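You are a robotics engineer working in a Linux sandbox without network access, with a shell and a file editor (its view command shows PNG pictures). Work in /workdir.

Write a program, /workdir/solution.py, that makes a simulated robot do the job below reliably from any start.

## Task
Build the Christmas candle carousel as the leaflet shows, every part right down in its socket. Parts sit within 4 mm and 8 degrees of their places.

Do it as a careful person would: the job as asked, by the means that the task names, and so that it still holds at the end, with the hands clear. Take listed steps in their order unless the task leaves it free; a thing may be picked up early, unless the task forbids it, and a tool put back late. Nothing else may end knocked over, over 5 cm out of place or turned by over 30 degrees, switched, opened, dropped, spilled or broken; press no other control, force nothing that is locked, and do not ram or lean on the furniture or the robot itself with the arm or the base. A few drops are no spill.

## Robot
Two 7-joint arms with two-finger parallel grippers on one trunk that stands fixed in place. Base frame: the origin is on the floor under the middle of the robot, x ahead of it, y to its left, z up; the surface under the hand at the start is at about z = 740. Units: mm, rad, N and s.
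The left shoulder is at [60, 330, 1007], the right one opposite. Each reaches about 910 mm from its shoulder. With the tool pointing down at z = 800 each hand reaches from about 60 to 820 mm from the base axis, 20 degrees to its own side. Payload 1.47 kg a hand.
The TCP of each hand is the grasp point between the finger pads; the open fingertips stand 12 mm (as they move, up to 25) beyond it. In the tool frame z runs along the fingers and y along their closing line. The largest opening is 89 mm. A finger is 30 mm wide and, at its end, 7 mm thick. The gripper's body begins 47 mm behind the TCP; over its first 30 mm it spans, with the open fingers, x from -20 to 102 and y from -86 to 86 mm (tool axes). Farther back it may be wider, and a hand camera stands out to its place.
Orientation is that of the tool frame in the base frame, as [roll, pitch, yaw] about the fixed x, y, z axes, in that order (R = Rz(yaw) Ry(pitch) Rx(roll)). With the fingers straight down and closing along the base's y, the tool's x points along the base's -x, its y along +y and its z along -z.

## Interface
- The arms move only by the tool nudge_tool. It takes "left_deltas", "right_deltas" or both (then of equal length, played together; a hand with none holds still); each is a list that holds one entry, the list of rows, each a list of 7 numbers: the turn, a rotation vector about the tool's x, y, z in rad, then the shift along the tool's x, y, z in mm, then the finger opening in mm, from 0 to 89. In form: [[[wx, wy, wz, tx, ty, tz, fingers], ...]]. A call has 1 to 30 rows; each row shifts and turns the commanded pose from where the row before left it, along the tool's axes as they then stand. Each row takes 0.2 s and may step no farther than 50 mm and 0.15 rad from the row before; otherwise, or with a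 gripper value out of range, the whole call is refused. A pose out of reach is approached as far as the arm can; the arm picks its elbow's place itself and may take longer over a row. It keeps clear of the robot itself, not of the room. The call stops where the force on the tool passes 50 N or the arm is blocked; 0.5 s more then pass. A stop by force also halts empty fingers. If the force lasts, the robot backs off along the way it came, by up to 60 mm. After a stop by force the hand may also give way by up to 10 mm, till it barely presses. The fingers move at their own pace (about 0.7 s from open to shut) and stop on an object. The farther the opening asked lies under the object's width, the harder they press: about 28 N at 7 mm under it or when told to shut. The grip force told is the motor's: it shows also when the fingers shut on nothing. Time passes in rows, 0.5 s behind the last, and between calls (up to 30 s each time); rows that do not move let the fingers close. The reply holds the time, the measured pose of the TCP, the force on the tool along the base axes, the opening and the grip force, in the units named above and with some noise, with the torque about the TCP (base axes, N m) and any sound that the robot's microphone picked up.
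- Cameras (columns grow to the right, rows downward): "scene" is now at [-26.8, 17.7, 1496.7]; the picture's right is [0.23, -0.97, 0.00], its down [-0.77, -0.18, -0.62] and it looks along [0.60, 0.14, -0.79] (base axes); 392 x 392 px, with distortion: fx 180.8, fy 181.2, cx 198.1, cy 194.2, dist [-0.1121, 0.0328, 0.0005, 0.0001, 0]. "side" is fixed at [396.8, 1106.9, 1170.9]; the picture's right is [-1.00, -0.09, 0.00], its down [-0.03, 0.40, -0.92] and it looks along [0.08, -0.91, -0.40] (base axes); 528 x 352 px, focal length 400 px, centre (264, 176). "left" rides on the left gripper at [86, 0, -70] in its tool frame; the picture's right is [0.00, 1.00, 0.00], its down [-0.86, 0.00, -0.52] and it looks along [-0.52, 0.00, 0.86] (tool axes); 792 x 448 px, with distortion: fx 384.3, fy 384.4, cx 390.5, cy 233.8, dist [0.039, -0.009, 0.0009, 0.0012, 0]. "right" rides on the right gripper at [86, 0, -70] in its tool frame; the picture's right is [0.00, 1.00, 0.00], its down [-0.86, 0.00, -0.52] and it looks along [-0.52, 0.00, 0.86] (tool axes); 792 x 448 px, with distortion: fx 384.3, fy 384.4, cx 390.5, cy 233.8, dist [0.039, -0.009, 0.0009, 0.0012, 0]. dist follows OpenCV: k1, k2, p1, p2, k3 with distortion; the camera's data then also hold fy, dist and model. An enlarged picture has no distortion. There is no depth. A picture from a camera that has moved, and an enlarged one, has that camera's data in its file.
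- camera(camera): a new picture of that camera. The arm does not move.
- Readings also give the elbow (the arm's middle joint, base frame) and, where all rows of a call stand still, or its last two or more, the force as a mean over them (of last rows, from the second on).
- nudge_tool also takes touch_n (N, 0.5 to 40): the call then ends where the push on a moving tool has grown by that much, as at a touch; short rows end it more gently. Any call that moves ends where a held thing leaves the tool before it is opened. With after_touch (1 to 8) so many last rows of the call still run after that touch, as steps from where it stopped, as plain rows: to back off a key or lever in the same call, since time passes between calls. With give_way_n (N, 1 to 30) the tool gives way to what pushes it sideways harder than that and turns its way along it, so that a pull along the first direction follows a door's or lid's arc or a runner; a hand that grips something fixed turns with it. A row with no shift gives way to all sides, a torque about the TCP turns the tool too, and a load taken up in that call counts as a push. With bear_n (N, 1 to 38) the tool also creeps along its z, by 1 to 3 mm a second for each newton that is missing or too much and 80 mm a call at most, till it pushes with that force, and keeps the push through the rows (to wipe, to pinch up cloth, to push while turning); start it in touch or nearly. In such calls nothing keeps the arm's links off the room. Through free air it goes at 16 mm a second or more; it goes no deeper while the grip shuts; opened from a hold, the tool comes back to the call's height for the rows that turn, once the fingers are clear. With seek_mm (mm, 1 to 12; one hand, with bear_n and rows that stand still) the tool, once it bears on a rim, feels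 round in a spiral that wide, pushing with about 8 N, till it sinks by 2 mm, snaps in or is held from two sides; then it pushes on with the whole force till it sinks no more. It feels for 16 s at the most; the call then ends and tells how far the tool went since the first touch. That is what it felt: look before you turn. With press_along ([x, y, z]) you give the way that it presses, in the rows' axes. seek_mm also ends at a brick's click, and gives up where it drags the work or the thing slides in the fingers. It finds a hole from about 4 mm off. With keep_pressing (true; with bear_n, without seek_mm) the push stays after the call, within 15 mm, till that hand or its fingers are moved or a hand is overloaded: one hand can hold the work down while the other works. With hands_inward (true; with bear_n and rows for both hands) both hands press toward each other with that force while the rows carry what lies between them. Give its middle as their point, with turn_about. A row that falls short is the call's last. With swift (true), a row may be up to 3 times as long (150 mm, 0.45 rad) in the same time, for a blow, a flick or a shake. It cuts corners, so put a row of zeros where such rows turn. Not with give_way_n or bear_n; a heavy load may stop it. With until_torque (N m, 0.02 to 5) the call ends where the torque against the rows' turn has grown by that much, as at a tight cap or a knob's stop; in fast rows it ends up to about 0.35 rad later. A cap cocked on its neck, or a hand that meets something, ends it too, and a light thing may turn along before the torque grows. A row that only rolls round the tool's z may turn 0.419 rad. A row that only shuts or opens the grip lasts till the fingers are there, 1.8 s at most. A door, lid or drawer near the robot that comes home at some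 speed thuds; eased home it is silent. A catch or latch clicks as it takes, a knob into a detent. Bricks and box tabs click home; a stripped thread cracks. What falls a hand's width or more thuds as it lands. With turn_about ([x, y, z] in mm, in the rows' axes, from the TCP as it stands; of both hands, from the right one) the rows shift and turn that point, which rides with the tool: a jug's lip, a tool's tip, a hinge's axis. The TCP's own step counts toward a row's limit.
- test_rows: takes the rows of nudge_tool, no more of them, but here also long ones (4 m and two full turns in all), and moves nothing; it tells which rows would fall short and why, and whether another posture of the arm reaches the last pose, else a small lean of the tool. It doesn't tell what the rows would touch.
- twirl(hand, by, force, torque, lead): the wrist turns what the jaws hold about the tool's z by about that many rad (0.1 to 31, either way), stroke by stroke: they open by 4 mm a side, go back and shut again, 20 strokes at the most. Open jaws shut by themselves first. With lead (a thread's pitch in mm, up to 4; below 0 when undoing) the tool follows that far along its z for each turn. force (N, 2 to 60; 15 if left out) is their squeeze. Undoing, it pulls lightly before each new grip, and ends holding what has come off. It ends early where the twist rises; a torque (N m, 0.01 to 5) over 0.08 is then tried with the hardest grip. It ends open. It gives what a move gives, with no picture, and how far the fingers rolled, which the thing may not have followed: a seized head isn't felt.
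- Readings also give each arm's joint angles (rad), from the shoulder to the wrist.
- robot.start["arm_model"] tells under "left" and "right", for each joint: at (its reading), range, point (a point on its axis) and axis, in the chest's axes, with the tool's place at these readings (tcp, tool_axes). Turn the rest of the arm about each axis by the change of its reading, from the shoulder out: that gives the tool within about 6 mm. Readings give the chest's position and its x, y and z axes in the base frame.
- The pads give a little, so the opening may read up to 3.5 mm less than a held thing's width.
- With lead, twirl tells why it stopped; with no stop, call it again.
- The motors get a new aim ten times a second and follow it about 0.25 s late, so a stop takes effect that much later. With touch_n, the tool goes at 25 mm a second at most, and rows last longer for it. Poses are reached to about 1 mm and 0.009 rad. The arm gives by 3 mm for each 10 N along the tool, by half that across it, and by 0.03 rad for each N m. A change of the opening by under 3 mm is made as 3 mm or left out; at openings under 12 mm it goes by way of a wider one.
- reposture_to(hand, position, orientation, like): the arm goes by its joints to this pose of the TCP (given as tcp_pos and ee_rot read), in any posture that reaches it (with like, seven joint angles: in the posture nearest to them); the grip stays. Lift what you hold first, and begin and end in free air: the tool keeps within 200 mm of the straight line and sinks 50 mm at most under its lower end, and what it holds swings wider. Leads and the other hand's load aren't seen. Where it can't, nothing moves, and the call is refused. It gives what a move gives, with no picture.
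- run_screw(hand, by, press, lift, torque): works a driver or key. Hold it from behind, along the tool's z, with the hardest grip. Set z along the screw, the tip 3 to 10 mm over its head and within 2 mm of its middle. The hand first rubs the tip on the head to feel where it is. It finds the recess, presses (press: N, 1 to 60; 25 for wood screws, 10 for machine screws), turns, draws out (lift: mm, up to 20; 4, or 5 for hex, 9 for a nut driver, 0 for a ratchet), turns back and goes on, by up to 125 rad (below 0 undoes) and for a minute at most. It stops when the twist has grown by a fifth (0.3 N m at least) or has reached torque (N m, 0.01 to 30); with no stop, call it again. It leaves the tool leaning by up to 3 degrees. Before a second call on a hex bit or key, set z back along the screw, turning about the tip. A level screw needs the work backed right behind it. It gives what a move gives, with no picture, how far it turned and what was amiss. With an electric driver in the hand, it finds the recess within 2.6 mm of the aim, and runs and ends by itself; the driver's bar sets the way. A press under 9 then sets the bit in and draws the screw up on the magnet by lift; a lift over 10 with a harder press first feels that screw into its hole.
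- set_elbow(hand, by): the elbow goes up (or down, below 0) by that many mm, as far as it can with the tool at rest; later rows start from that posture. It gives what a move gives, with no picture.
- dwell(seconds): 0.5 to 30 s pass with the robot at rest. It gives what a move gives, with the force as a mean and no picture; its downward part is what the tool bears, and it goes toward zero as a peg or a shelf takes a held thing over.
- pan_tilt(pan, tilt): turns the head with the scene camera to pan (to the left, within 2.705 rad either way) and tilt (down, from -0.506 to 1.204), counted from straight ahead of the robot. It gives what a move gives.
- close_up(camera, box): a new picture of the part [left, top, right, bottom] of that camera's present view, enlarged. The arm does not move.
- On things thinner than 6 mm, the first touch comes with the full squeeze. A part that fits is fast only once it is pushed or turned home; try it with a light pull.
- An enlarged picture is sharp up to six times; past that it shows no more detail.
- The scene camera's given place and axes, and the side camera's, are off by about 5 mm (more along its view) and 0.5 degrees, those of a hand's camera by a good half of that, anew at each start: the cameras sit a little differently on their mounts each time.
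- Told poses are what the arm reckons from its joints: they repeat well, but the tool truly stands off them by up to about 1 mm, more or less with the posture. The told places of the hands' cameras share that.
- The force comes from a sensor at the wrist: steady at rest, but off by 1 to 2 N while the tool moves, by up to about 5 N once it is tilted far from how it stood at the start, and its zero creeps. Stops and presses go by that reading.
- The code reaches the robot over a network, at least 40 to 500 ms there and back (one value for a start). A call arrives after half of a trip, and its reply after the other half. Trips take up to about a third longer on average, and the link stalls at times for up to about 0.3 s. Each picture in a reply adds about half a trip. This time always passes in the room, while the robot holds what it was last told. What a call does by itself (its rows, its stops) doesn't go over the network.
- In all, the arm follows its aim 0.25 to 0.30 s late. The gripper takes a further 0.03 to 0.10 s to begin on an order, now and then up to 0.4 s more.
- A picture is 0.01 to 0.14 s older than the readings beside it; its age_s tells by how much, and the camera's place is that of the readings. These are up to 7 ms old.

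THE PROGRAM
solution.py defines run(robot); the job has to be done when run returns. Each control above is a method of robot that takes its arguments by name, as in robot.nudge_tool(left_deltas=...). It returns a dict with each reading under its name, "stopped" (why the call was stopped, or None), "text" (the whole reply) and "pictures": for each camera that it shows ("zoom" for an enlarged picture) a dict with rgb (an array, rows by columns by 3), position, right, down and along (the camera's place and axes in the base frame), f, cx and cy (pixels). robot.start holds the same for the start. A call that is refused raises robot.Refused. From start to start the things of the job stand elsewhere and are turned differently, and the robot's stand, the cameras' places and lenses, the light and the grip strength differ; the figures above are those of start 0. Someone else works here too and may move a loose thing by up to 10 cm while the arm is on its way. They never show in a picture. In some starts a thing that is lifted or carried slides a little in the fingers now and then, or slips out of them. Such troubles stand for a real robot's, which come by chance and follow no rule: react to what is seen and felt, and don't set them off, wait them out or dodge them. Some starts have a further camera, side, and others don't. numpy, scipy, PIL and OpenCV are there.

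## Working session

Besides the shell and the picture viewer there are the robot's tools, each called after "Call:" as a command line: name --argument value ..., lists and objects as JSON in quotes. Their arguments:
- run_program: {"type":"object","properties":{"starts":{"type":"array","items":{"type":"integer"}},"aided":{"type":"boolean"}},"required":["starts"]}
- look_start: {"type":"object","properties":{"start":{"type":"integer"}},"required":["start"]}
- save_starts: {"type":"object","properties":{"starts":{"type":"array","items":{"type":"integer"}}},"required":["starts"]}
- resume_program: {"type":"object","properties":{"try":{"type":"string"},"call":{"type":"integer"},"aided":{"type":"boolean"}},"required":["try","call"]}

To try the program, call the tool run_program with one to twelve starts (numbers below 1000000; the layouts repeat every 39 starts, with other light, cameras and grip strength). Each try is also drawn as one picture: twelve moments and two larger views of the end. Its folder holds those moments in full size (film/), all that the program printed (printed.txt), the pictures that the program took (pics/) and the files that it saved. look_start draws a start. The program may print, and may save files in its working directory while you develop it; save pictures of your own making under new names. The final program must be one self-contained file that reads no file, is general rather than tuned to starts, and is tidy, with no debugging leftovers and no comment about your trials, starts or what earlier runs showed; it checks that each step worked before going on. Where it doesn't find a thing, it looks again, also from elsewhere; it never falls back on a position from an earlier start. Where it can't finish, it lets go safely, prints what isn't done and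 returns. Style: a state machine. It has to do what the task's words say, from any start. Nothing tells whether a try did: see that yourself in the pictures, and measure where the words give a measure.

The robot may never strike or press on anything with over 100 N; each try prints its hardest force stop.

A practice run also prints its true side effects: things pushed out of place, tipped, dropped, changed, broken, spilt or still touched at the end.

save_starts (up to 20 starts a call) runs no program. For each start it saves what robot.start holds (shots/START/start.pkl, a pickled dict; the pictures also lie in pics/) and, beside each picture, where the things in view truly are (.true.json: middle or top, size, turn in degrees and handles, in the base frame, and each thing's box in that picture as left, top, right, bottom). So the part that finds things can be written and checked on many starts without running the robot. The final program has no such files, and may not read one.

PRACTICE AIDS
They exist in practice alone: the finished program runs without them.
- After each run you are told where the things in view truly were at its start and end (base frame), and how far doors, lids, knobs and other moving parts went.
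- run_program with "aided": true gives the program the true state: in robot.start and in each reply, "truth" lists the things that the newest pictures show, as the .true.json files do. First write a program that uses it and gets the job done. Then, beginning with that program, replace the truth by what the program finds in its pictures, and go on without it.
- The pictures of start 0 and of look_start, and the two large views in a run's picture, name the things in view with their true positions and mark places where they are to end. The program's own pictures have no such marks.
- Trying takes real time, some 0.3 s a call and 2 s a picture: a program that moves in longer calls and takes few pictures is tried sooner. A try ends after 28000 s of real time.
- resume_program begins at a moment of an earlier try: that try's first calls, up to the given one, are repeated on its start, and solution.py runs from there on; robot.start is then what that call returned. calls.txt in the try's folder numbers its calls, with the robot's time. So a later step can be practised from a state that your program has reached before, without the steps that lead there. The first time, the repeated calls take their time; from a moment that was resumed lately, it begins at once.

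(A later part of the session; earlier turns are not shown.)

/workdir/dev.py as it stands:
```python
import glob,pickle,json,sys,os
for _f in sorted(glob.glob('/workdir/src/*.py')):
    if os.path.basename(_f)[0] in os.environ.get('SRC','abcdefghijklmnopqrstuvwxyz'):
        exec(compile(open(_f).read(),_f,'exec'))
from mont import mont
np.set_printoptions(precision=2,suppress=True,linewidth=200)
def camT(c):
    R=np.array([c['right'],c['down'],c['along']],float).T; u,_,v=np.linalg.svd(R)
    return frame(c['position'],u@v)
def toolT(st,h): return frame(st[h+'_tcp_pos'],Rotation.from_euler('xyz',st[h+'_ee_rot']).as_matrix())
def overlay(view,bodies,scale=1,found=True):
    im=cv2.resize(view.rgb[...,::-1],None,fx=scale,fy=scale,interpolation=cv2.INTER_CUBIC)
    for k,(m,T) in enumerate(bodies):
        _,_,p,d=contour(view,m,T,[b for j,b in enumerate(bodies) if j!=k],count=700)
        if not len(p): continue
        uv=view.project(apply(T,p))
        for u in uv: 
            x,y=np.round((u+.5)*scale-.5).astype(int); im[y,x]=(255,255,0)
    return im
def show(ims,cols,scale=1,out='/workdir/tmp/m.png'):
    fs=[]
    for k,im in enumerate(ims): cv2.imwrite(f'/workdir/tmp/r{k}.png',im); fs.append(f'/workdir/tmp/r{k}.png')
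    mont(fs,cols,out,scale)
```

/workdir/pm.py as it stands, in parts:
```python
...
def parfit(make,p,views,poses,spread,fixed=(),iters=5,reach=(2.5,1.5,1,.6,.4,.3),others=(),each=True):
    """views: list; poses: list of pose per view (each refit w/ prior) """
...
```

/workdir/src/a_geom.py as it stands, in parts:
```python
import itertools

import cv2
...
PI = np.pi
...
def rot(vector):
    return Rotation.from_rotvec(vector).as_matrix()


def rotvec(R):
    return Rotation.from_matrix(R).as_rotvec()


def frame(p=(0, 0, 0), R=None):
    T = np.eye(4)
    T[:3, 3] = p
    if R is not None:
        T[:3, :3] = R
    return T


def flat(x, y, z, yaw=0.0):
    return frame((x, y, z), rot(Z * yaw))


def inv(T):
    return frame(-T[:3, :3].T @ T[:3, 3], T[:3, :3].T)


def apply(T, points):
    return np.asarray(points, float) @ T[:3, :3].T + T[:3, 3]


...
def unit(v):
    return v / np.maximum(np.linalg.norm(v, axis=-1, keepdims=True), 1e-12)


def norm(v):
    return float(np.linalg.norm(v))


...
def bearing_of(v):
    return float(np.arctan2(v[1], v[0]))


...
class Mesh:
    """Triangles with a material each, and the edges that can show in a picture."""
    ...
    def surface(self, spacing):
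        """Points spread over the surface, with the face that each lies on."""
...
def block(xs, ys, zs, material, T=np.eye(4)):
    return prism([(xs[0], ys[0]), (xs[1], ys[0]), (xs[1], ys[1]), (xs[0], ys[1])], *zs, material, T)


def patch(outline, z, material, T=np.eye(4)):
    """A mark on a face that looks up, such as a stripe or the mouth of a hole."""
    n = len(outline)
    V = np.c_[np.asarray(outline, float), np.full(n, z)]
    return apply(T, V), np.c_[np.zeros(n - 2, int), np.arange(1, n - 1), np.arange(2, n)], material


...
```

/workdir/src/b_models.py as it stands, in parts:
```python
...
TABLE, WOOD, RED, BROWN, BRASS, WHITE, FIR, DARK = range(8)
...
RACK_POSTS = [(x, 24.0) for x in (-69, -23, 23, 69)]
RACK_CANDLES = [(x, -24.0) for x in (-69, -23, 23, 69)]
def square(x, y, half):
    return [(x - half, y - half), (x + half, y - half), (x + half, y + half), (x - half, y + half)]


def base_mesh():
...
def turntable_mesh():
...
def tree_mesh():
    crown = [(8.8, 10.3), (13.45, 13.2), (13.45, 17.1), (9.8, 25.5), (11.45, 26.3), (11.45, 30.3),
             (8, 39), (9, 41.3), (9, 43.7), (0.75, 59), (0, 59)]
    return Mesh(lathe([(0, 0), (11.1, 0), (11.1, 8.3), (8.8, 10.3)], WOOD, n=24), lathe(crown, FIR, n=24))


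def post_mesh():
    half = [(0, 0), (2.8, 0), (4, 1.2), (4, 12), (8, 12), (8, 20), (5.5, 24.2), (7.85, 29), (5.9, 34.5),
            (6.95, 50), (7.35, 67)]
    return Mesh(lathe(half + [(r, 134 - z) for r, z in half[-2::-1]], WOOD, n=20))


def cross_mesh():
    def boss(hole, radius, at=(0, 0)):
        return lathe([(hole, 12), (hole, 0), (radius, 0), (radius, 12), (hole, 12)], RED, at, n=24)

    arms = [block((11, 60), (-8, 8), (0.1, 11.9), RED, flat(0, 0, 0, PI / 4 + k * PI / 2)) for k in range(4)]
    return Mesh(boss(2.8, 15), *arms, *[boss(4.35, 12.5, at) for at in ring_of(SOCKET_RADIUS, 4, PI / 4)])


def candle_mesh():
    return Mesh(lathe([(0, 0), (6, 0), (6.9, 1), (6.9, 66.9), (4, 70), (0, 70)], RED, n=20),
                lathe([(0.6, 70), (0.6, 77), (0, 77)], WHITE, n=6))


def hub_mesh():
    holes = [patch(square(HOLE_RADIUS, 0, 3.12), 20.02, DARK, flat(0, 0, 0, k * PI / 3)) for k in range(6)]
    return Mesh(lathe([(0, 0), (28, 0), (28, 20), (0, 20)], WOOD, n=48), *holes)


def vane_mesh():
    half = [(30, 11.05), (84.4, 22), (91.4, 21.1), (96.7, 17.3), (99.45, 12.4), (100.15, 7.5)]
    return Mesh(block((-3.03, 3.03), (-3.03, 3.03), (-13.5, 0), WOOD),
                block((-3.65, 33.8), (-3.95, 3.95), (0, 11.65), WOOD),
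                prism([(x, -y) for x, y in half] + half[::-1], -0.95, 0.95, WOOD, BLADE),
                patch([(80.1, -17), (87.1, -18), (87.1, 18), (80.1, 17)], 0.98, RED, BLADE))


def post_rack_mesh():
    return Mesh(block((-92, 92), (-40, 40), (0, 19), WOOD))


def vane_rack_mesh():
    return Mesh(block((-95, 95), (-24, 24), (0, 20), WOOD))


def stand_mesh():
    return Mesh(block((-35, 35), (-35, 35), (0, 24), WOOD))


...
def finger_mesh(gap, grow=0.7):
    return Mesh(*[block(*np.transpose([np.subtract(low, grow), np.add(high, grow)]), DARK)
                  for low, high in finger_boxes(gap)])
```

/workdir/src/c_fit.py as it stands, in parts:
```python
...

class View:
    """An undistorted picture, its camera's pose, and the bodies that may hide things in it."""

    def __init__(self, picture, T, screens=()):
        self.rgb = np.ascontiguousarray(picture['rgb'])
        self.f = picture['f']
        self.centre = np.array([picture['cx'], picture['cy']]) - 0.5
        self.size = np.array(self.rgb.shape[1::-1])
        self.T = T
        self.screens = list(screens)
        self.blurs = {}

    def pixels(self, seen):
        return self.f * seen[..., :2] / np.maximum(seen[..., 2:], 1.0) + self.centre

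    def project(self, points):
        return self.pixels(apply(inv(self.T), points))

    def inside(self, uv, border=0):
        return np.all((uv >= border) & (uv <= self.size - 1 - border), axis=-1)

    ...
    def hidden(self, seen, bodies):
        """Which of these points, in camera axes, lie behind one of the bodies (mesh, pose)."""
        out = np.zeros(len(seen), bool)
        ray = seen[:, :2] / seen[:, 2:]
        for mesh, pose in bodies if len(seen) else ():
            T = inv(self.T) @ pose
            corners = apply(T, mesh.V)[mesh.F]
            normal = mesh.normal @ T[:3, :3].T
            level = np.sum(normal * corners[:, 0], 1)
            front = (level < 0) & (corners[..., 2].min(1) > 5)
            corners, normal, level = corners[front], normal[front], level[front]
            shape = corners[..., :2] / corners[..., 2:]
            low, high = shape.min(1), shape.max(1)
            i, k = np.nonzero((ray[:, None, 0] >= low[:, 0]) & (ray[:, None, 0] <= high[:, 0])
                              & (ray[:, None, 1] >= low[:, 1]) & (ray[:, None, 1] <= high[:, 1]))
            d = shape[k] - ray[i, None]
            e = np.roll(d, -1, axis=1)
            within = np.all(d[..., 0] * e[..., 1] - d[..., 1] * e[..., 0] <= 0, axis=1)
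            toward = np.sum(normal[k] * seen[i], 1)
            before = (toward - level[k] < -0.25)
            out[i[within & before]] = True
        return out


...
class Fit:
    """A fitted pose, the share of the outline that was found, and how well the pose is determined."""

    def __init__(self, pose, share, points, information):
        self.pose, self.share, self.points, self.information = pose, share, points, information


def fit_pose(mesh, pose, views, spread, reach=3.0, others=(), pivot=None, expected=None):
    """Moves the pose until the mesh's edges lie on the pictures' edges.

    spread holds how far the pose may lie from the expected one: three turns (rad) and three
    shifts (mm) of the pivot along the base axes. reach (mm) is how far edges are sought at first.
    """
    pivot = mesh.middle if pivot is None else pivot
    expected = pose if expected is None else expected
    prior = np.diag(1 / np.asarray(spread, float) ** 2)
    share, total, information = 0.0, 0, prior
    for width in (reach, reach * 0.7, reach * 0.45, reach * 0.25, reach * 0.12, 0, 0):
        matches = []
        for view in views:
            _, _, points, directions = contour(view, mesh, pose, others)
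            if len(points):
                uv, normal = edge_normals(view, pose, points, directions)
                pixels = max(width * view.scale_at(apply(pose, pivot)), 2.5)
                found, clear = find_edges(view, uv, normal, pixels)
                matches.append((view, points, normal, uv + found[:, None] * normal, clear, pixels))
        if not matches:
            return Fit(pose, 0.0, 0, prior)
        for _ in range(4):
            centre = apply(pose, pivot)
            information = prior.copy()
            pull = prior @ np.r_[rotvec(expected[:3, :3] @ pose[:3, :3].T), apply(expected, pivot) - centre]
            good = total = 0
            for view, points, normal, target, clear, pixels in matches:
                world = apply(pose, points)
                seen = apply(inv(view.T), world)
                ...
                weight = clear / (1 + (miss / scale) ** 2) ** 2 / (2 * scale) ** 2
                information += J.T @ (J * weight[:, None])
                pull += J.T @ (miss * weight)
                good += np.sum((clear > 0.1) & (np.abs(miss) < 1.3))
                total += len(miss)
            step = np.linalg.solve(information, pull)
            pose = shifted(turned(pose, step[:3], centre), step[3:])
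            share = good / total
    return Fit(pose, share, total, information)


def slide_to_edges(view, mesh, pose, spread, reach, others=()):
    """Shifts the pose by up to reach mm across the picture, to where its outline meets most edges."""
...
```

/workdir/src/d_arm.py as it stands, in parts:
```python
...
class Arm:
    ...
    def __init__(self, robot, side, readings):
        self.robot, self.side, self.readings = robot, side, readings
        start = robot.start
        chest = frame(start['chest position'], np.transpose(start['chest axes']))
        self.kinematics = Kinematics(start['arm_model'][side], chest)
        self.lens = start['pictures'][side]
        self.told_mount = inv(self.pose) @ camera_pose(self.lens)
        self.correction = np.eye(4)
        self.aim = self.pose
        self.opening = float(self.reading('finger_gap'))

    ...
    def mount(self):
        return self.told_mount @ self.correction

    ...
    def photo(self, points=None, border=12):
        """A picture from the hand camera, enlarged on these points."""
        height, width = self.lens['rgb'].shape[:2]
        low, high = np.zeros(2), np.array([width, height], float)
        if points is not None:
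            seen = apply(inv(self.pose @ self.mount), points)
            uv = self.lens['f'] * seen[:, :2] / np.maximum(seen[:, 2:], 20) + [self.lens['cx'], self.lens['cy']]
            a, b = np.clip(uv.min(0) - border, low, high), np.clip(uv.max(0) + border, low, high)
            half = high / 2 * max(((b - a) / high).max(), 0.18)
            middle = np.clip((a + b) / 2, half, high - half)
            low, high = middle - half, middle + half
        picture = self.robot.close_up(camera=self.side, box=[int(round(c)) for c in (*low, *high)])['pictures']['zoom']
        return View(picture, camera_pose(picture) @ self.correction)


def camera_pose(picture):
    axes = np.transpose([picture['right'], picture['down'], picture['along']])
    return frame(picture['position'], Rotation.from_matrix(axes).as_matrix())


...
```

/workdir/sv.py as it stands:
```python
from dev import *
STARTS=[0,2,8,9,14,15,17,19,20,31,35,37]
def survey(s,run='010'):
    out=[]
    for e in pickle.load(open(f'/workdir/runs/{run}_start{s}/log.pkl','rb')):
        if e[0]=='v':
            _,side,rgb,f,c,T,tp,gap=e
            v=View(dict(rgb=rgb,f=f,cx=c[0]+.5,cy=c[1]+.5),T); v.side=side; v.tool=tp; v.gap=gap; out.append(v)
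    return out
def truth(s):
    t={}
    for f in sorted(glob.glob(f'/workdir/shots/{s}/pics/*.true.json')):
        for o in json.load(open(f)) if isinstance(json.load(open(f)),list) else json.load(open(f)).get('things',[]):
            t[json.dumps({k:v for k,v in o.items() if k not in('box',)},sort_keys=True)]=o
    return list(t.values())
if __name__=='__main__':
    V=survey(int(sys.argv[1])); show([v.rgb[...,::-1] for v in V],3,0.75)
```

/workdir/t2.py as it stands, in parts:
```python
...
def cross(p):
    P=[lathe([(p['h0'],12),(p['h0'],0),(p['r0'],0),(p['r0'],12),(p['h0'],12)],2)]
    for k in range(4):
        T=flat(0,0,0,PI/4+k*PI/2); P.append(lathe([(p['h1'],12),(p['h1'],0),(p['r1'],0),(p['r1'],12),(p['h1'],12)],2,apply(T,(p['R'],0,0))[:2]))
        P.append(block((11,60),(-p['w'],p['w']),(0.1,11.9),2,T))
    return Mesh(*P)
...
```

View /workdir/tmp/m.png

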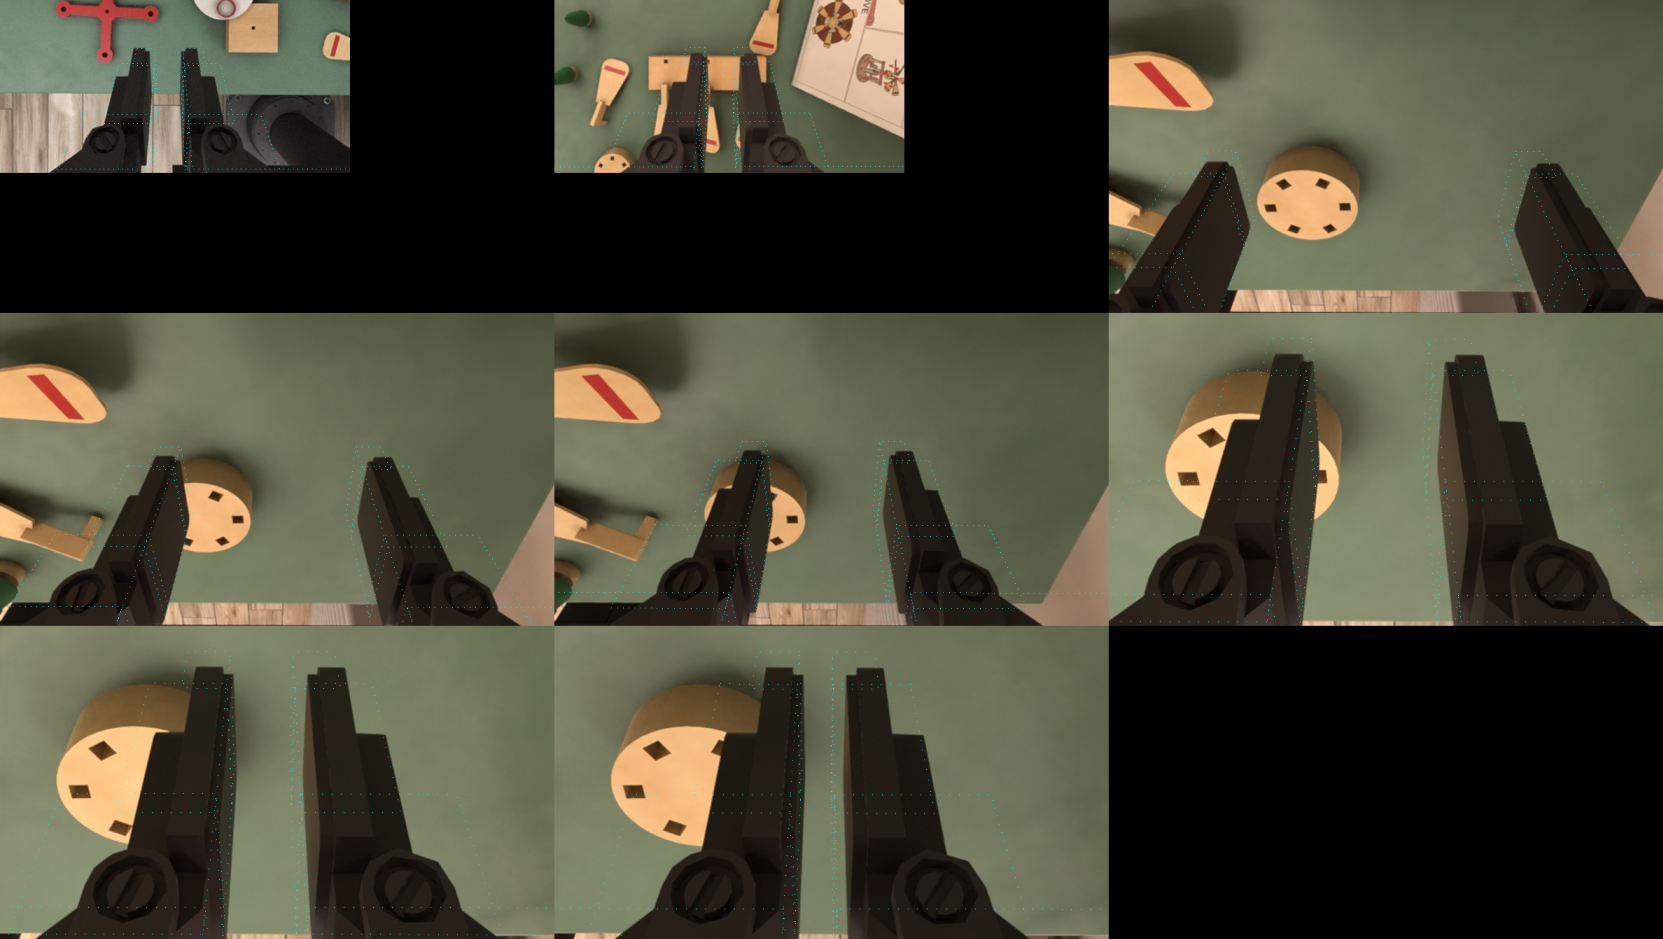

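```bash
cd /workdir && python - <<'E'
s=open('src/c_fit.py').read()
s=s.replace('''class View:
    """An undistorted picture, its camera's pose, and the bodies that may hide things in it."""

    def __init__(self, picture, T, screens=()):
''','''# Colours against the table's green: the logarithms of red / green, blue / green and brightness.
SWATCHES = np.array([
    (TABLE, 0, 0, 0), (TABLE, 0, 0, 0.3), (TABLE, -0.02, -0.03, -0.5), (TABLE, 0, -0.05, -1),
    (WOOD, 0.35, -0.11, 0.5), (WOOD, 0.4, -0.2, 0.1), (WOOD, 0.38, -0.24, -0.4),
    (RED, 0.8, 0.16, 0), (RED, 1.2, 0.15, -0.6), (RED, 0.6, 0.15, 0.2), (RED, 0.9, 0.1, -1),
    (BROWN, 0.62, -0.22, -0.15), (BROWN, 0.55, -0.1, 0.05), (BROWN, 0.68, -0.25, -0.8),
    (BRASS, 0.42, -0.9, 0), (BRASS, 0.38, -0.6, 0.3), (BRASS, 0.4, -0.7, -0.7),
    (WHITE, 0.24, 0.13, 0.6), (WHITE, 0.24, 0.13, 0.1),
    (FIR, -0.42, -0.37, -0.45), (FIR, -0.3, -0.3, -0.9),
    (DARK, 0.22, 0.14, -1.2), (DARK, 0.22, 0.14, -0.6)])


class Camera:
    """What has been learnt about a hand camera: how it sits on its mount and how it sees the table."""

    def __init__(self):
        self.correction = np.eye(4)
        self.greens = []

    def note_green(self, rgb):
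        red, green, blue = np.log(rgb[::8, ::8].reshape(-1, 3) + 4.0).T
        table = (green - (red + blue) / 2 > 0.1) & (green > max(np.median(green) - 0.5, 3.5)) & (green > red - 0.02)
        if table.mean() > 0.15:
            self.greens.append([np.median(c[table]) for c in (red, green, blue)])

    def materials(self, rgb):
        """The likeliest material at each pixel."""
        level = np.log(cv2.GaussianBlur(rgb.astype(np.float32), (0, 0), 0.8) + 4) - np.median(self.greens, 0)
        colour = level @ np.array([[1, 0, 0], [-1, -1, 0.3], [0, 1, 0]])
        swatches = SWATCHES[:, 1:] * [1, 1, 0.3]
        return SWATCHES[np.argmax(colour @ swatches.T - 0.5 * np.sum(swatches ** 2, 1), -1), 0].astype(np.uint8)


class View:
    """An undistorted picture, its camera's pose, and the bodies that may hide things in it."""

    def __init__(self, picture, told, camera, screens=()):
''')
s=s.replace('''        self.T = T
        self.screens = list(screens)
        self.blurs = {}
''','''        self.told, self.camera = told, camera
        self.screens = list(screens)
        self.blurs = {}

    @property
    def T(self):
        return self.told @ self.camera.correction

    @functools.cached_property
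    def materials(self):
        return self.camera.materials(self.rgb)

    def cover(self, bodies):
        """The pixels in which these bodies show."""
        mask = np.zeros(self.rgb.shape[:2], np.uint8)
        for mesh, pose in bodies:
            corners = apply(inv(self.T) @ pose, mesh.V)[mesh.F]
            for triangle in self.pixels(corners[corners[..., 2].min(1) > 5]):
                cv2.fillConvexPoly(mask, np.round(triangle).astype(np.int32), 1)
        return mask > 0
''')
s=s.replace('''    def __init__(self, pose, share, points, information):
        self.pose, self.share, self.points, self.information = pose, share, points, information
''','''    def __init__(self, pose, share=0.0, points=0, matches=()):
        self.pose, self.share, self.points, self.matches = pose, share, points, matches
''')
s=s.replace('"""A fitted pose, the share of the outline that was found, and how well the pose is determined."""','"""A fitted pose, the share of its outline\'s points that was found, and the edges that they met."""')
s=s.replace("share, total, information = 0.0, 0, prior","share, total, matches = 0.0, 0, []")
s=s.replace("return Fit(pose, 0.0, 0, prior)","return Fit(pose)")
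s=s.replace("return Fit(pose, share, total, information)","return Fit(pose, share, total, matches)")
s=s.replace('''        for mesh, pose in bodies if len(seen) else ():
            T = inv(self.T) @ pose
''','''        for mesh, pose in bodies if len(seen) else ():
            T = inv(self.T) @ pose
            middle = apply(T, mesh.middle)
            if np.linalg.norm(np.cross(unit(seen), middle), axis=1).min() > mesh.radius:
                continue
''')
open('src/c_fit.py','w').write(s)
s=open('src/a_geom.py').read()
s=s.replace("import itertools\n","import functools\nimport itertools\n")
open('src/a_geom.py','w').write(s)
s=open('src/d_arm.py').read()
s=s.replace("self.correction = np.eye(4)","self.camera = Camera()").replace("self.told_mount @ self.correction","self.told_mount @ self.camera.correction")
s=s.replace("return View(picture, camera_pose(picture) @ self.correction)","return View(picture, camera_pose(picture), self.camera, [(finger_mesh(self.gap), self.pose)])")
open('src/d_arm.py','w').write(s)
s=open('sv.py').read()
s=s.replace("    out=[]\n","    out=[]; cams={'left':Camera(),'right':Camera()}\n").replace("cy=c[1]+.5),T);","cy=c[1]+.5),T,cams[side],[(finger_mesh(gap),tp)]); cams[side].note_green(rgb);")
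open('sv.py','w').write(s)
E
cat > src/e_find.py <<'E'


# ---------------------------------------------------------------- finding things on the table

TABLE_Z = 740.0
ON_TABLE = (0.01, 0.01, 1.0, 20.0, 20.0, 1.0)


class Chart:
    """The views laid over one another as seen from above, at any height over the table."""

    CELL = 2.5
    CORNER = np.array([100.0, -800.0])
    SHAPE = (720, 440)

    def __init__(self, views, screens=()):
        self.views = views
        self.pictures = [np.where(view.cover([*view.screens, *screens]), 255, view.materials).astype(np.uint8)
                         for view in views]
        self.levels = {}

    def place(self, cells):
        return self.CORNER + self.CELL * np.asarray(cells, float)

    def warp(self, view, picture, height):
        to_world = np.array([[self.CELL, 0, self.CORNER[0]], [0, self.CELL, self.CORNER[1]],
                             [0, 0, TABLE_Z + height], [0, 0, 1]])
        K = np.array([[view.f, 0, view.centre[0]], [0, view.f, view.centre[1]], [0, 0, 1]])
        H = K @ inv(view.T)[:3] @ to_world
        flat_view = cv2.warpPerspective(picture, H, self.SHAPE[::-1], flags=cv2.INTER_NEAREST | cv2.WARP_INVERSE_MAP,
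                                        borderValue=255)
        rows, columns = np.ogrid[:self.SHAPE[0], :self.SHAPE[1]]
        flat_view[H[2, 0] * columns + H[2, 1] * rows + H[2, 2] < 20] = 255
        return flat_view

    def level(self, height):
        """For each material, the share of the views that show it in each cell."""
        if height not in self.levels:
            stack = np.array([self.warp(v, p, height) for v, p in zip(self.views, self.pictures)])
            seen = np.maximum(np.sum(stack != 255, 0), 1)
            self.levels[height] = [(np.sum(stack == m, 0) / seen).astype(np.float32) for m in range(DARK)]
        return self.levels[height]

    def table(self):
        """The table top's outline."""
        green = cv2.morphologyEx((self.level(0)[TABLE] > 0.6).astype(np.uint8), cv2.MORPH_OPEN, np.ones((7, 7)))
        outlines, _ = cv2.findContours(green, cv2.RETR_EXTERNAL, cv2.CHAIN_APPROX_SIMPLE)
        largest = max(map(cv2.contourArea, outlines))
        corners = np.vstack([o[:, 0] for o in outlines if cv2.contourArea(o) > 0.03 * largest])
        return cv2.convexHull(self.place(corners).astype(np.float32))

    def matches(self, mesh, rest, height, period, count):
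        """The best places (score, pose) for a mesh that rests so, judged at this height."""
        points, face = mesh.surface(1.5)
        points, material = apply(rest, points), mesh.material[face]
        order = np.argsort(points[:, 2])
        order = order[points[order, 2] < height + 25]
        points, material = points[order], material[order]
        middle = (points.max(0) + points.min(0)) / 2 * [1, 1, 0]
        extent = np.linalg.norm((points - middle)[:, :2], axis=1).max()
        half = int(extent / self.CELL) + 5
        shares = self.level(height)
        best, best_yaw = np.full(self.SHAPE, -1, np.float32), np.zeros(self.SHAPE, np.float32)
        for yaw in np.linspace(0, period, int(period * extent / 9) + 1, endpoint=False):
            cells = np.round(((points - middle) @ rot(Z * yaw).T)[:, :2] / self.CELL).astype(int) + half
            plan = np.zeros((2 * half + 1,) * 2, np.uint8)
            plan[cells[:, 1], cells[:, 0]] = material
            rim = (cv2.dilate(plan, np.ones((7, 7))) > 0) & (cv2.dilate(plan, np.ones((3, 3))) == 0)
            areas = np.bincount(plan.ravel(), minlength=DARK)[:DARK] * (np.arange(DARK) != TABLE)
            weights = np.sqrt(areas) / np.sqrt(areas).sum()
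            score = 0
            for m in np.nonzero(areas > 0.03 * areas.sum())[0]:
                kernel = (plan == m) * weights[m] / areas[m] - (m == areas.argmax()) * 0.7 * rim / rim.sum()
                score = score + cv2.filter2D(shares[m], -1, kernel.astype(np.float32))
            best_yaw[score > best] = yaw
            best = np.maximum(best, score)
        found = []
        for _ in range(count):
            row, column = np.unravel_index(best.argmax(), self.SHAPE)
            pose = flat(*self.place((column, row)), TABLE_Z, best_yaw[row, column]) @ frame(-middle) @ rest
            found.append((float(best[row, column]), pose))
            cv2.circle(best, (int(column), int(row)), 7, -1, -1)
        return found


def likeness(mesh, pose, views, others=()):
    """The share of the mesh's visible surface that shows in its own colours, and how much of it is seen."""
    points, face = mesh.surface(3 if mesh.radius < 100 else 6)
    points, normals, material = apply(pose, points), mesh.normal[face] @ pose[:3, :3].T, mesh.material[face]
    agree, total = 0, 0
    for view in views:
        seen = apply(inv(view.T), points)
        facing = np.sum(normals * unit(view.T[:3, 3] - points), 1) > 0.4
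        k = np.nonzero(facing & (material != DARK) & (seen[:, 2] > 20) & view.inside(view.pixels(seen)))[0]
        k = k[~view.hidden(seen[k], [(mesh, pose), *others, *view.screens])]
        u, v = np.round(view.pixels(seen[k])).astype(int).T
        agree, total = agree + np.sum(view.materials[v, u] == material[k]), total + len(k)
    return agree / max(total, 1), total / len(points)


def adjust_cameras(bodies, views):
    """Corrects the cameras' mounts so that all views agree on where the bodies (mesh, pose) stand."""
    sightings = []
    for k, (mesh, pose) in enumerate(bodies):
        others = bodies[:k] + bodies[k + 1:]
        for view in views:
            start = slide_to_edges(view, mesh, pose, ON_TABLE, 10, others)
            fit = fit_pose(mesh, start, [view], (0.02, 0.02, 0.1, 10, 10, 5), 4, others)
            if fit.share > 0.7 and fit.points > 50:
                _, points, normal, target, clear, _ = fit.matches[0]
                sightings.append((k, view, points[::2], normal[::2], target[::2], clear[::2]))
    cameras = list({view.camera: 0 for view in views})
    spread = np.concatenate([(0.008, 0.008, 0.008, 3, 3, 3)] * len(cameras) + [(0.004, 0.004, 1, 20, 20, 1)] * len(bodies))

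    def unpack(x):
        motions = [frame(m[3:], rot(m[:3])) for m in (x * spread).reshape(-1, 6)]
        poses = [flat(*pose[:2, 3], TABLE_Z, bearing_of(pose[:3, 0])) @ motion
                 for (_, pose), motion in zip(bodies, motions[len(cameras):])]
        return dict(zip(cameras, motions)), poses

    def misses(x):
        corrections, poses = unpack(x)
        out = [0.5 * x]
        for k, view, points, normal, target, clear in sightings:
            seen = apply(inv(view.told @ corrections[view.camera]) @ poses[k], points)
            out.append(0.5 * clear * np.sum(normal * (target - view.pixels(seen)), 1))
        return np.concatenate(out)

    x = optimize.least_squares(misses, np.zeros(len(spread)), max_nfev=6).x
    x = optimize.least_squares(misses, x, loss='soft_l1', f_scale=0.3, max_nfev=15).x
    corrections, poses = unpack(x)
    for camera, correction in corrections.items():
        camera.correction = correction
    return poses
E
cat > t9.py <<'E'
from sv import *
import time
VR=frame((0,0,14),Rotation.from_euler('xyz',[-30,10,0],degrees=True).as_matrix())
K=dict(base=(base_mesh(),np.eye(4),20,PI/2,2),turntable=(turntable_mesh(),np.eye(4),30,2*PI/3,2),cross=(cross_mesh(),np.eye(4),12,PI/2,2),
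 prack=(post_rack_mesh(),np.eye(4),20,PI,3),vrack=(vane_rack_mesh(),np.eye(4),20,PI,3),stand=(stand_mesh(),np.eye(4),20,PI/2,3),hub=(hub_mesh(),np.eye(4),20,0,3),
 tree=(tree_mesh(),np.eye(4),20,0,5),vane=(vane_mesh(),VR,12,2*PI,8))
if __name__=='__main__':
  for s in map(int,sys.argv[1:]):
    V=survey(s); t=time.time(); C=Chart(V); print(s,C.table()[:,0].min(0),C.table()[:,0].max(0))
    B={}
    for n,a in K.items():
        m=C.matches(*a); print(n,round(time.time()-t,1),' '.join(f'{sc:.2f}({T[0,3]:.0f},{T[1,3]:.0f},{np.degrees(bearing_of(T[:3,0])):.0f})' for sc,T in m)); B[n]=(a[0],m[0][1])
    P=adjust_cameras([B['base'],B['cross']],V); print(time.time()-t,P[0][:3,3],P[1][:3,3])
    for v in V[0],V[-1]: print(np.degrees(rotvec(v.camera.correction[:3,:3])),v.camera.correction[:3,3])
    print([(o['name'][9:],o['centre'][:2]) for o in truth(s) if o['name'][9:] in('base','cross','hub','turntable','vane')])
E
python t9.py 0 19
```

```text
0 [ 312.5 -500. ] [1030.   797.5]
base 1.8 0.75(563,160,10) 0.42(565,143,15)
turntable 2.2 0.62(482,388,70) 0.37(100,-160,90)
cross 2.6 0.81(447,568,42) 0.31(450,550,48)
prack 3.3 0.66(580,-135,175) 0.60(648,435,105) 0.56(675,440,105)
vrack 3.8 0.74(582,-138,0) 0.66(670,440,108) 0.62(565,-135,0)
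stand 4.0 0.70(420,335,30) 0.67(525,-132,0) 0.64(638,-135,80)
hub 4.1 0.90(432,-290,0) 0.65(515,-138,0) 0.64(645,-228,0)
tree 4.1 0.47(405,77,0) 0.45(380,-53,0) 0.45(358,-140,0) 0.33(425,-313,0) 0.33(443,-310,0)
vane 4.8 0.73(684,-11,-104) 0.72(404,-214,66) 0.64(379,121,76) 0.52(421,835,161) 0.51(686,9,-104) 0.51(581,-160,-95) 0.51(303,858,-9) 0.49(396,-234,66)
5.972646951675415 [560.51 158.06 739.73] [445.81 568.56 738.7 ]
[-0.65 -0.11  0.01] [ 2.33 -1.54 -2.2 ]
[-0.82  0.06 -0.64] [-0.84 -6.63  1.83]
[('base', [559.0, 158.0]), ('turntable', [481.0, 387.0]), ('cross', [445.0, 568.0]), ('hub', [429.0, -289.0]), ('vane', [417.0, -169.0])]
19 [ 410. -595.] [1112.5  702.5]
base 1.1 0.72(652,38,85) 0.43(650,55,85)
turntable 1.4 0.51(595,303,90) 0.38(100,300,10)
cross 1.6 0.89(575,470,84) 0.32(587,458,84)
prack 2.1 0.69(670,-225,0) 0.58(752,325,110) 0.56(655,-215,0)
vrack 2.6 0.81(670,-228,0) 0.69(770,330,108) 0.66(650,-228,0)
stand 2.6 0.68(728,-225,0) 0.67(615,-222,0) 0.67(530,285,30)
hub 2.7 0.91(487,-393,0) 0.70(737,-223,0) 0.67(605,-228,0)
tree 2.7 0.45(463,-260,0) 0.45(500,90,0) 0.42(468,-308,0) 0.33(480,-415,0) 0.33(498,-413,0)
vane 3.4 0.78(758,-300,-76) 0.75(589,-321,-104) 0.75(836,-173,-114) 0.71(481,-13,-85) 0.63(826,25,85) 0.53(846,-153,-114) 0.50(676,387,9) 0.50(751,-280,-76)
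4.45459771156311 [651.28  41.05 742.32] [573.62 469.02 740.68]
[0.17 0.31 0.16] [-1.69  4.69  2.95]
[-0.29  0.1   0.02] [-0.62 -2.48 -3.05]
[('base', [652.0, 41.0]), ('turntable', [615.0, 323.0]), ('cross', [576.0, 469.0]), ('hub', [488.0, -394.0]), ('vane', [484.0, -63.0])]
```

```bash
cd /workdir && sed -i '/^L=pickle/d' pm.py && cat > t10.py <<'E'
from t9 import *
from pm import parfit
def box(p): return Mesh(block((-p['a'],p['a']),(-p['b'],p['b']),(0,p['h']),WOOD))
def vr(p):
    return Mesh(block((-p['a'],p['a']),(-p['b'],p['b']),(0,p['h']),WOOD),*[patch(square(x*p['dx'],y*p['dy'],p['w']),p['h']+.02,DARK) for x in(-1,0,1) for y in(-1,1)])
for s in (2,9,35,20):
    V=survey(s); C=Chart(V)
    B={n:(K[n][0],C.matches(*K[n])[0][1]) for n in('base','cross','hub','vrack')}
    P=adjust_cameras([B['base'],B['cross'],B['hub']],V)
    tr=truth(s); pc=np.array([o['centre'] for o in tr if 'post' in o['name'] or 'candle' in o['name']]); yaw=[np.radians(o['yaw']) for o in tr if 'post' in o['name']][0]
    R=flat(*pc[:,:2].mean(0),740,yaw); oth=[(post_mesh(),R@frame((*a,7))) for a in RACK_POSTS]+[(candle_mesh(),R@frame((*a,5))) for a in RACK_CANDLES]
    print(s,len(pc),P[0][:3,3])
    def vis(T): return [v for v in V if v.inside(v.project(T[:3,3]),20)]
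    sp=(.001,.001,.1,5,5,.01); rc=(6,4,2.5,1.5,1,1)
    vs=vis(R); p,T=parfit(box,dict(a=92,b=40,h=19),vs,[R]*len(vs),sp,reach=rc,others=oth,each=False); print((inv(R)@T[0])[:3,3])
    R=B['vrack'][1]; vs=vis(R); p,T=parfit(vr,dict(a=95,b=24,h=20,dx=62,dy=14,w=3.2),vs,[R]*len(vs),sp,reach=rc,each=False)
    im=[overlay(v,[(vr(p),T[0])]) for v in vs[-2:]]
    R=[T for _,T in C.matches(*K['stand'][:-1],12) if T[1,3]>50 and norm(T[:2,3]-pc[:,:2].mean(0))>110][0]
    R=max((fit_pose(K['stand'][0],R@flat(0,0,0,a),vis(R),ON_TABLE,6) for a in np.arange(0,1.57,.2)),key=lambda f:f.share).pose; R=flat(*R[:2,3],740,bearing_of(R[:3,0]))
    vs=vis(R); p,T=parfit(box,dict(a=33,b=33,h=24),vs,[R]*len(vs),sp,reach=rc,each=False)
    im+=[overlay(v,[(box(p),T[0])]) for v in vs[:2]]
show(im,2,1)
E
python t10.py
```

```text
2 8 [509.21  15.11 743.72]
a=90.18(0.12) b=41.70(0.13) h=21.33(0.27) | inl 0.8 med 0.42
[-0.36 -1.03  0.  ]
a=94.43(0.27) b=24.00(0.12) h=20.68(0.43) dx=61.91(0.40) dy=15.32(0.35) w=2.67(0.27) | inl 0.63 med 0.35
a=33.09(0.44) b=33.56(0.31) h=23.91(0.50) | inl 0.5 med 0.33
9 8 [479.34 196.74 738.61]
a=90.36(0.14) b=42.80(0.09) h=17.11(0.30) | inl 0.99 med 0.15
[-0.02  0.4  -0.  ]
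a=94.68(0.22) b=25.39(0.07) h=20.10(0.17) dx=63.54(0.37) dy=13.03(0.34) w=2.60(0.26) | inl 0.74 med 0.3
a=32.85(0.61) b=33.03(0.24) h=22.61(0.52) | inl 0.56 med 0.32
35 8 [645.48 118.88 736.82]
a=91.11(0.17) b=39.43(0.25) h=18.19(0.78) | inl 0.7 med 0.41
[ 1.38  0.42 -0.  ]
a=94.58(0.32) b=25.35(0.14) h=19.47(0.56) dx=62.67(0.54) dy=13.13(0.57) w=2.60(0.42) | inl 0.6 med 0.38
a=33.65(0.26) b=34.10(0.20) h=22.65(0.33) | inl 0.53 med 0.39
20 8 [732.29 193.29 738.32]
a=90.54(0.21) b=40.81(0.16) h=17.34(0.67) | inl 0.75 med 0.17
[ 0.17  2.02 -0.  ]
a=93.37(0.30) b=25.18(0.10) h=21.64(0.34) dx=61.98(0.52) dy=13.15(0.54) w=2.49(0.45) | inl 0.82 med 0.31
a=32.96(0.98) b=33.18(0.59) h=24.29(0.90) | inl 0.46 med 0.92
```

View /workdir/tmp/m.png

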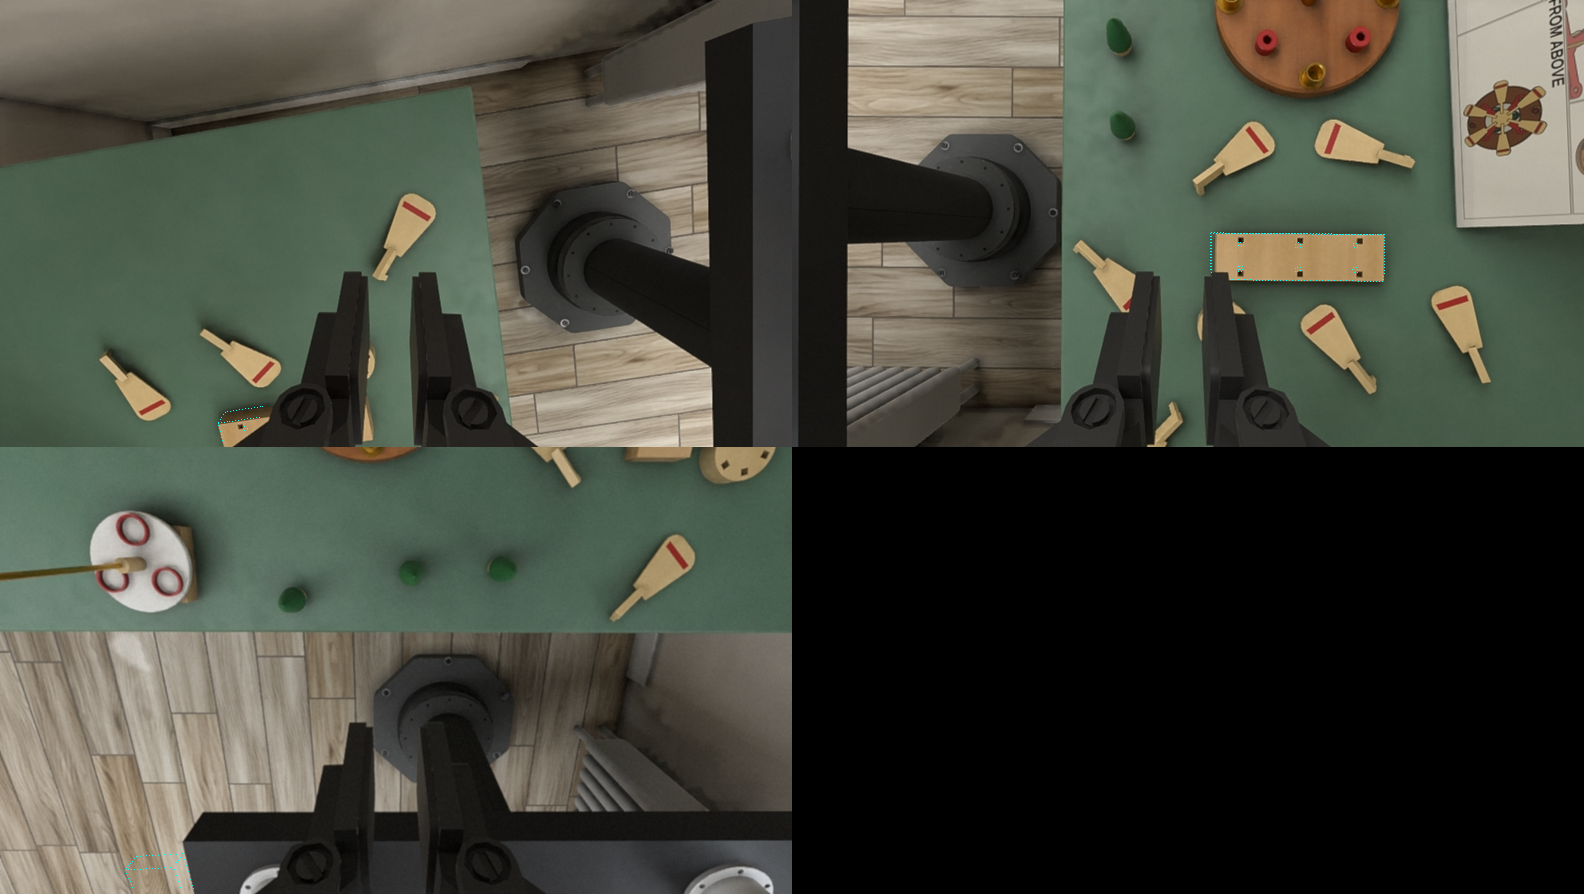

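```bash
cd /workdir && cat > t11.py <<'E'
from t9 import *
def sight(bodies,views):
    S=[]
    for k,(mesh,pose) in enumerate(bodies):
        others=bodies[:k]+bodies[k+1:]
        for j,view in enumerate(views):
            start=slide_to_edges(view,mesh,pose,ON_TABLE,10,others)
            fit=fit_pose(mesh,start,[view],(0.02,0.02,0.1,10,10,5),4,others)
            if fit.share>0.7 and fit.points>50:
                _,p,n,t,c,_=fit.matches[0]; S.append((k,view,p,n,t,c,j,fit))
    return S
def adj(bodies,views,S,fs,zs):
    cams=list({v.camera:0 for v in views})
    sp=np.concatenate([(0.008,)*3+(3,)*3]*2+[(0.002,0.002,1,20,20,zs)]*len(bodies)+[(fs,fs)])
    def un(x):
        M=[frame(m[3:],rot(m[:3])) for m in (x*sp)[:-2].reshape(-1,6)]
        return dict(zip(cams,M)),[flat(*p[:2,3],740,bearing_of(p[:3,0]))@m for (_,p),m in zip(bodies,M[2:])],dict(zip(cams,1+(x*sp)[-2:]))
    def mis(x,split=False):
        C,P,F=un(x); out=[.5*x]
        for k,v,p,n,t,c,j,_ in S:
            s=apply(inv(v.told@C[v.camera])@P[k],p); out.append(.3*c*np.sum(n*(t-v.centre-(v.pixels(s)-v.centre)*F[v.camera]),1))
        return out if split else np.concatenate(out)
    x=optimize.least_squares(mis,np.zeros(len(sp))).x; r=optimize.least_squares(mis,x,loss='soft_l1',f_scale=.2); x=r.x
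    C,P,F=un(x); print('  cost %.1f'%r.cost,'f',[round(f,4) for f in F.values()],'z',[round(p[2,3],1) for p in P],' '.join(f'{np.degrees(rotvec(c[:3,:3]))}{c[:3,3]}' for c in C.values()))
    print('    ',' '.join(f'{s[0]}/{s[6]}:{np.sqrt(np.mean(o**2))/.3:.2f}' for s,o in zip(S,mis(x,True)[1:])))
for s in (0,2,35):
    V=survey(s); C=Chart(V)
    B=[(K[n][0],C.matches(*K[n])[0][1]) for n in('base','cross','hub')]
    S=sight(B,V); print(s)
    adj(B,V,S,1e-6,1); adj(B,V,S,1e-6,.1); adj(B,V,S,.01,.1)
E
python t11.py
```

```text
0
  cost 125.5 f [np.float64(1.0), np.float64(1.0)] z [np.float64(739.5), np.float64(738.5), np.float64(740.0)] [-0.64 -0.11  0.02][ 2.29 -1.48 -2.  ] [-0.82  0.06 -0.64][-0.92 -6.6   2.04]
     0/0:0.78 0/1:0.80 0/2:1.58 0/3:1.10 0/4:1.14 0/5:0.91 0/6:0.70 0/8:0.94 0/9:0.91 1/0:0.80 1/4:0.78
  cost 126.0 f [np.float64(1.0), np.float64(1.0)] z [np.float64(740.0), np.float64(740.0), np.float64(740.0)] [-0.6  -0.16 -0.02][ 2.62 -1.01 -2.66] [-0.79  0.1  -0.62][-1.14 -6.28  1.33]
     0/0:0.78 0/1:0.80 0/2:1.56 0/3:1.11 0/4:1.15 0/5:0.92 0/6:0.71 0/8:0.94 0/9:0.92 1/0:0.80 1/4:0.77
  cost 125.8 f [np.float64(1.0002), np.float64(0.9909)] z [np.float64(740.0), np.float64(740.0), np.float64(740.0)] [-0.6  -0.15 -0.02][ 2.59 -0.97 -2.75] [-0.76  0.15 -0.61][-1.56 -5.95  4.7 ]
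     0/0:0.78 0/1:0.79 0/2:1.56 0/3:1.11 0/4:1.15 0/5:0.93 0/6:0.70 0/8:0.93 0/9:0.92 1/0:0.80 1/4:0.77
2
  cost 140.4 f [np.float64(1.0), np.float64(1.0)] z [np.float64(743.7), np.float64(742.6), np.float64(744.2)] [ 0.06 -0.05 -0.03][-0.98  0.92 -6.02] [-0.02 -0.06  0.53][-0.95  1.56 -5.08]
     0/0:0.71 0/1:0.57 0/3:0.93 0/4:0.89 0/5:0.87 0/6:0.71 0/8:1.03 0/9:1.02 1/0:0.68 1/2:0.91 1/3:0.61 1/4:0.67 1/9:0.82 2/5:0.59 2/7:0.57 2/9:0.50
  cost 147.4 f [np.float64(1.0), np.float64(1.0)] z [np.float64(742.7), np.float64(741.6), np.float64(740.7)] [ 0.   -0.07  0.01][-0.9   0.37 -5.13] [-0.09 -0.16  0.46][-0.31  0.71 -3.45]
     0/0:0.71 0/1:0.58 0/3:0.96 0/4:0.90 0/5:0.86 0/6:0.72 0/8:1.06 0/9:1.03 1/0:0.67 1/2:0.92 1/3:0.63 1/4:0.67 1/9:0.81 2/5:0.59 2/7:0.62 2/9:0.56
  cost 145.2 f [np.float64(1.0056), np.float64(1.0321)] z [np.float64(742.8), np.float64(741.2), np.float64(740.0)] [ 0.01 -0.01  0.01][-1.29  0.38 -7.28] [-0.09 -0.2   0.49][  0.03   0.78 -16.74]
     0/0:0.70 0/1:0.57 0/3:0.95 0/4:0.89 0/5:0.85 0/6:0.74 0/8:1.04 0/9:1.03 1/0:0.67 1/2:0.91 1/3:0.64 1/4:0.68 1/9:0.76 2/5:0.66 2/7:0.60 2/9:0.54
35
  cost 143.4 f [np.float64(1.0), np.float64(1.0)] z [np.float64(737.1), np.float64(738.0), np.float64(731.1)] [ 0.72  0.25 -0.02][-2.1   2.23  0.92] [-0.26 -0.17  0.35][ 1.35 -3.2   7.12]
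     0/0:0.79 0/1:0.73 0/2:1.22 0/3:1.18 0/4:0.98 0/5:0.77 0/6:0.71 0/8:1.02 0/9:1.45 1/0:0.85 1/2:0.76 1/4:0.60 2/5:1.82 2/7:0.80 2/9:0.99
  cost 151.6 f [np.float64(1.0), np.float64(1.0)] z [np.float64(738.7), np.float64(740.0), np.float64(735.9)] [ 0.8   0.25 -0.09][-2.15  3.   -0.65] [-0.17 -0.    0.44][ 0.04 -2.14  4.46]
     0/0:0.79 0/1:0.73 0/2:1.34 0/3:1.22 0/4:1.04 0/5:0.79 0/6:0.68 0/8:1.02 0/9:1.55 1/0:0.89 1/2:0.79 1/4:0.61 2/5:1.26 2/7:0.88 2/9:0.99
  cost 143.0 f [np.float64(0.9716), np.float64(0.9458)] z [np.float64(739.8), np.float64(740.0), np.float64(737.4)] [ 0.77  0.27 -0.07][-2.23  2.7  10.46] [-0.16  0.12  0.43][-1.04 -1.93 25.33]
     0/0:0.80 0/1:0.75 0/2:1.14 0/3:1.18 0/4:0.97 0/5:1.02 0/6:0.72 0/8:1.05 0/9:1.30 1/0:0.87 1/2:0.76 1/4:0.62 2/5:1.08 2/7:0.95 2/9:0.76
```

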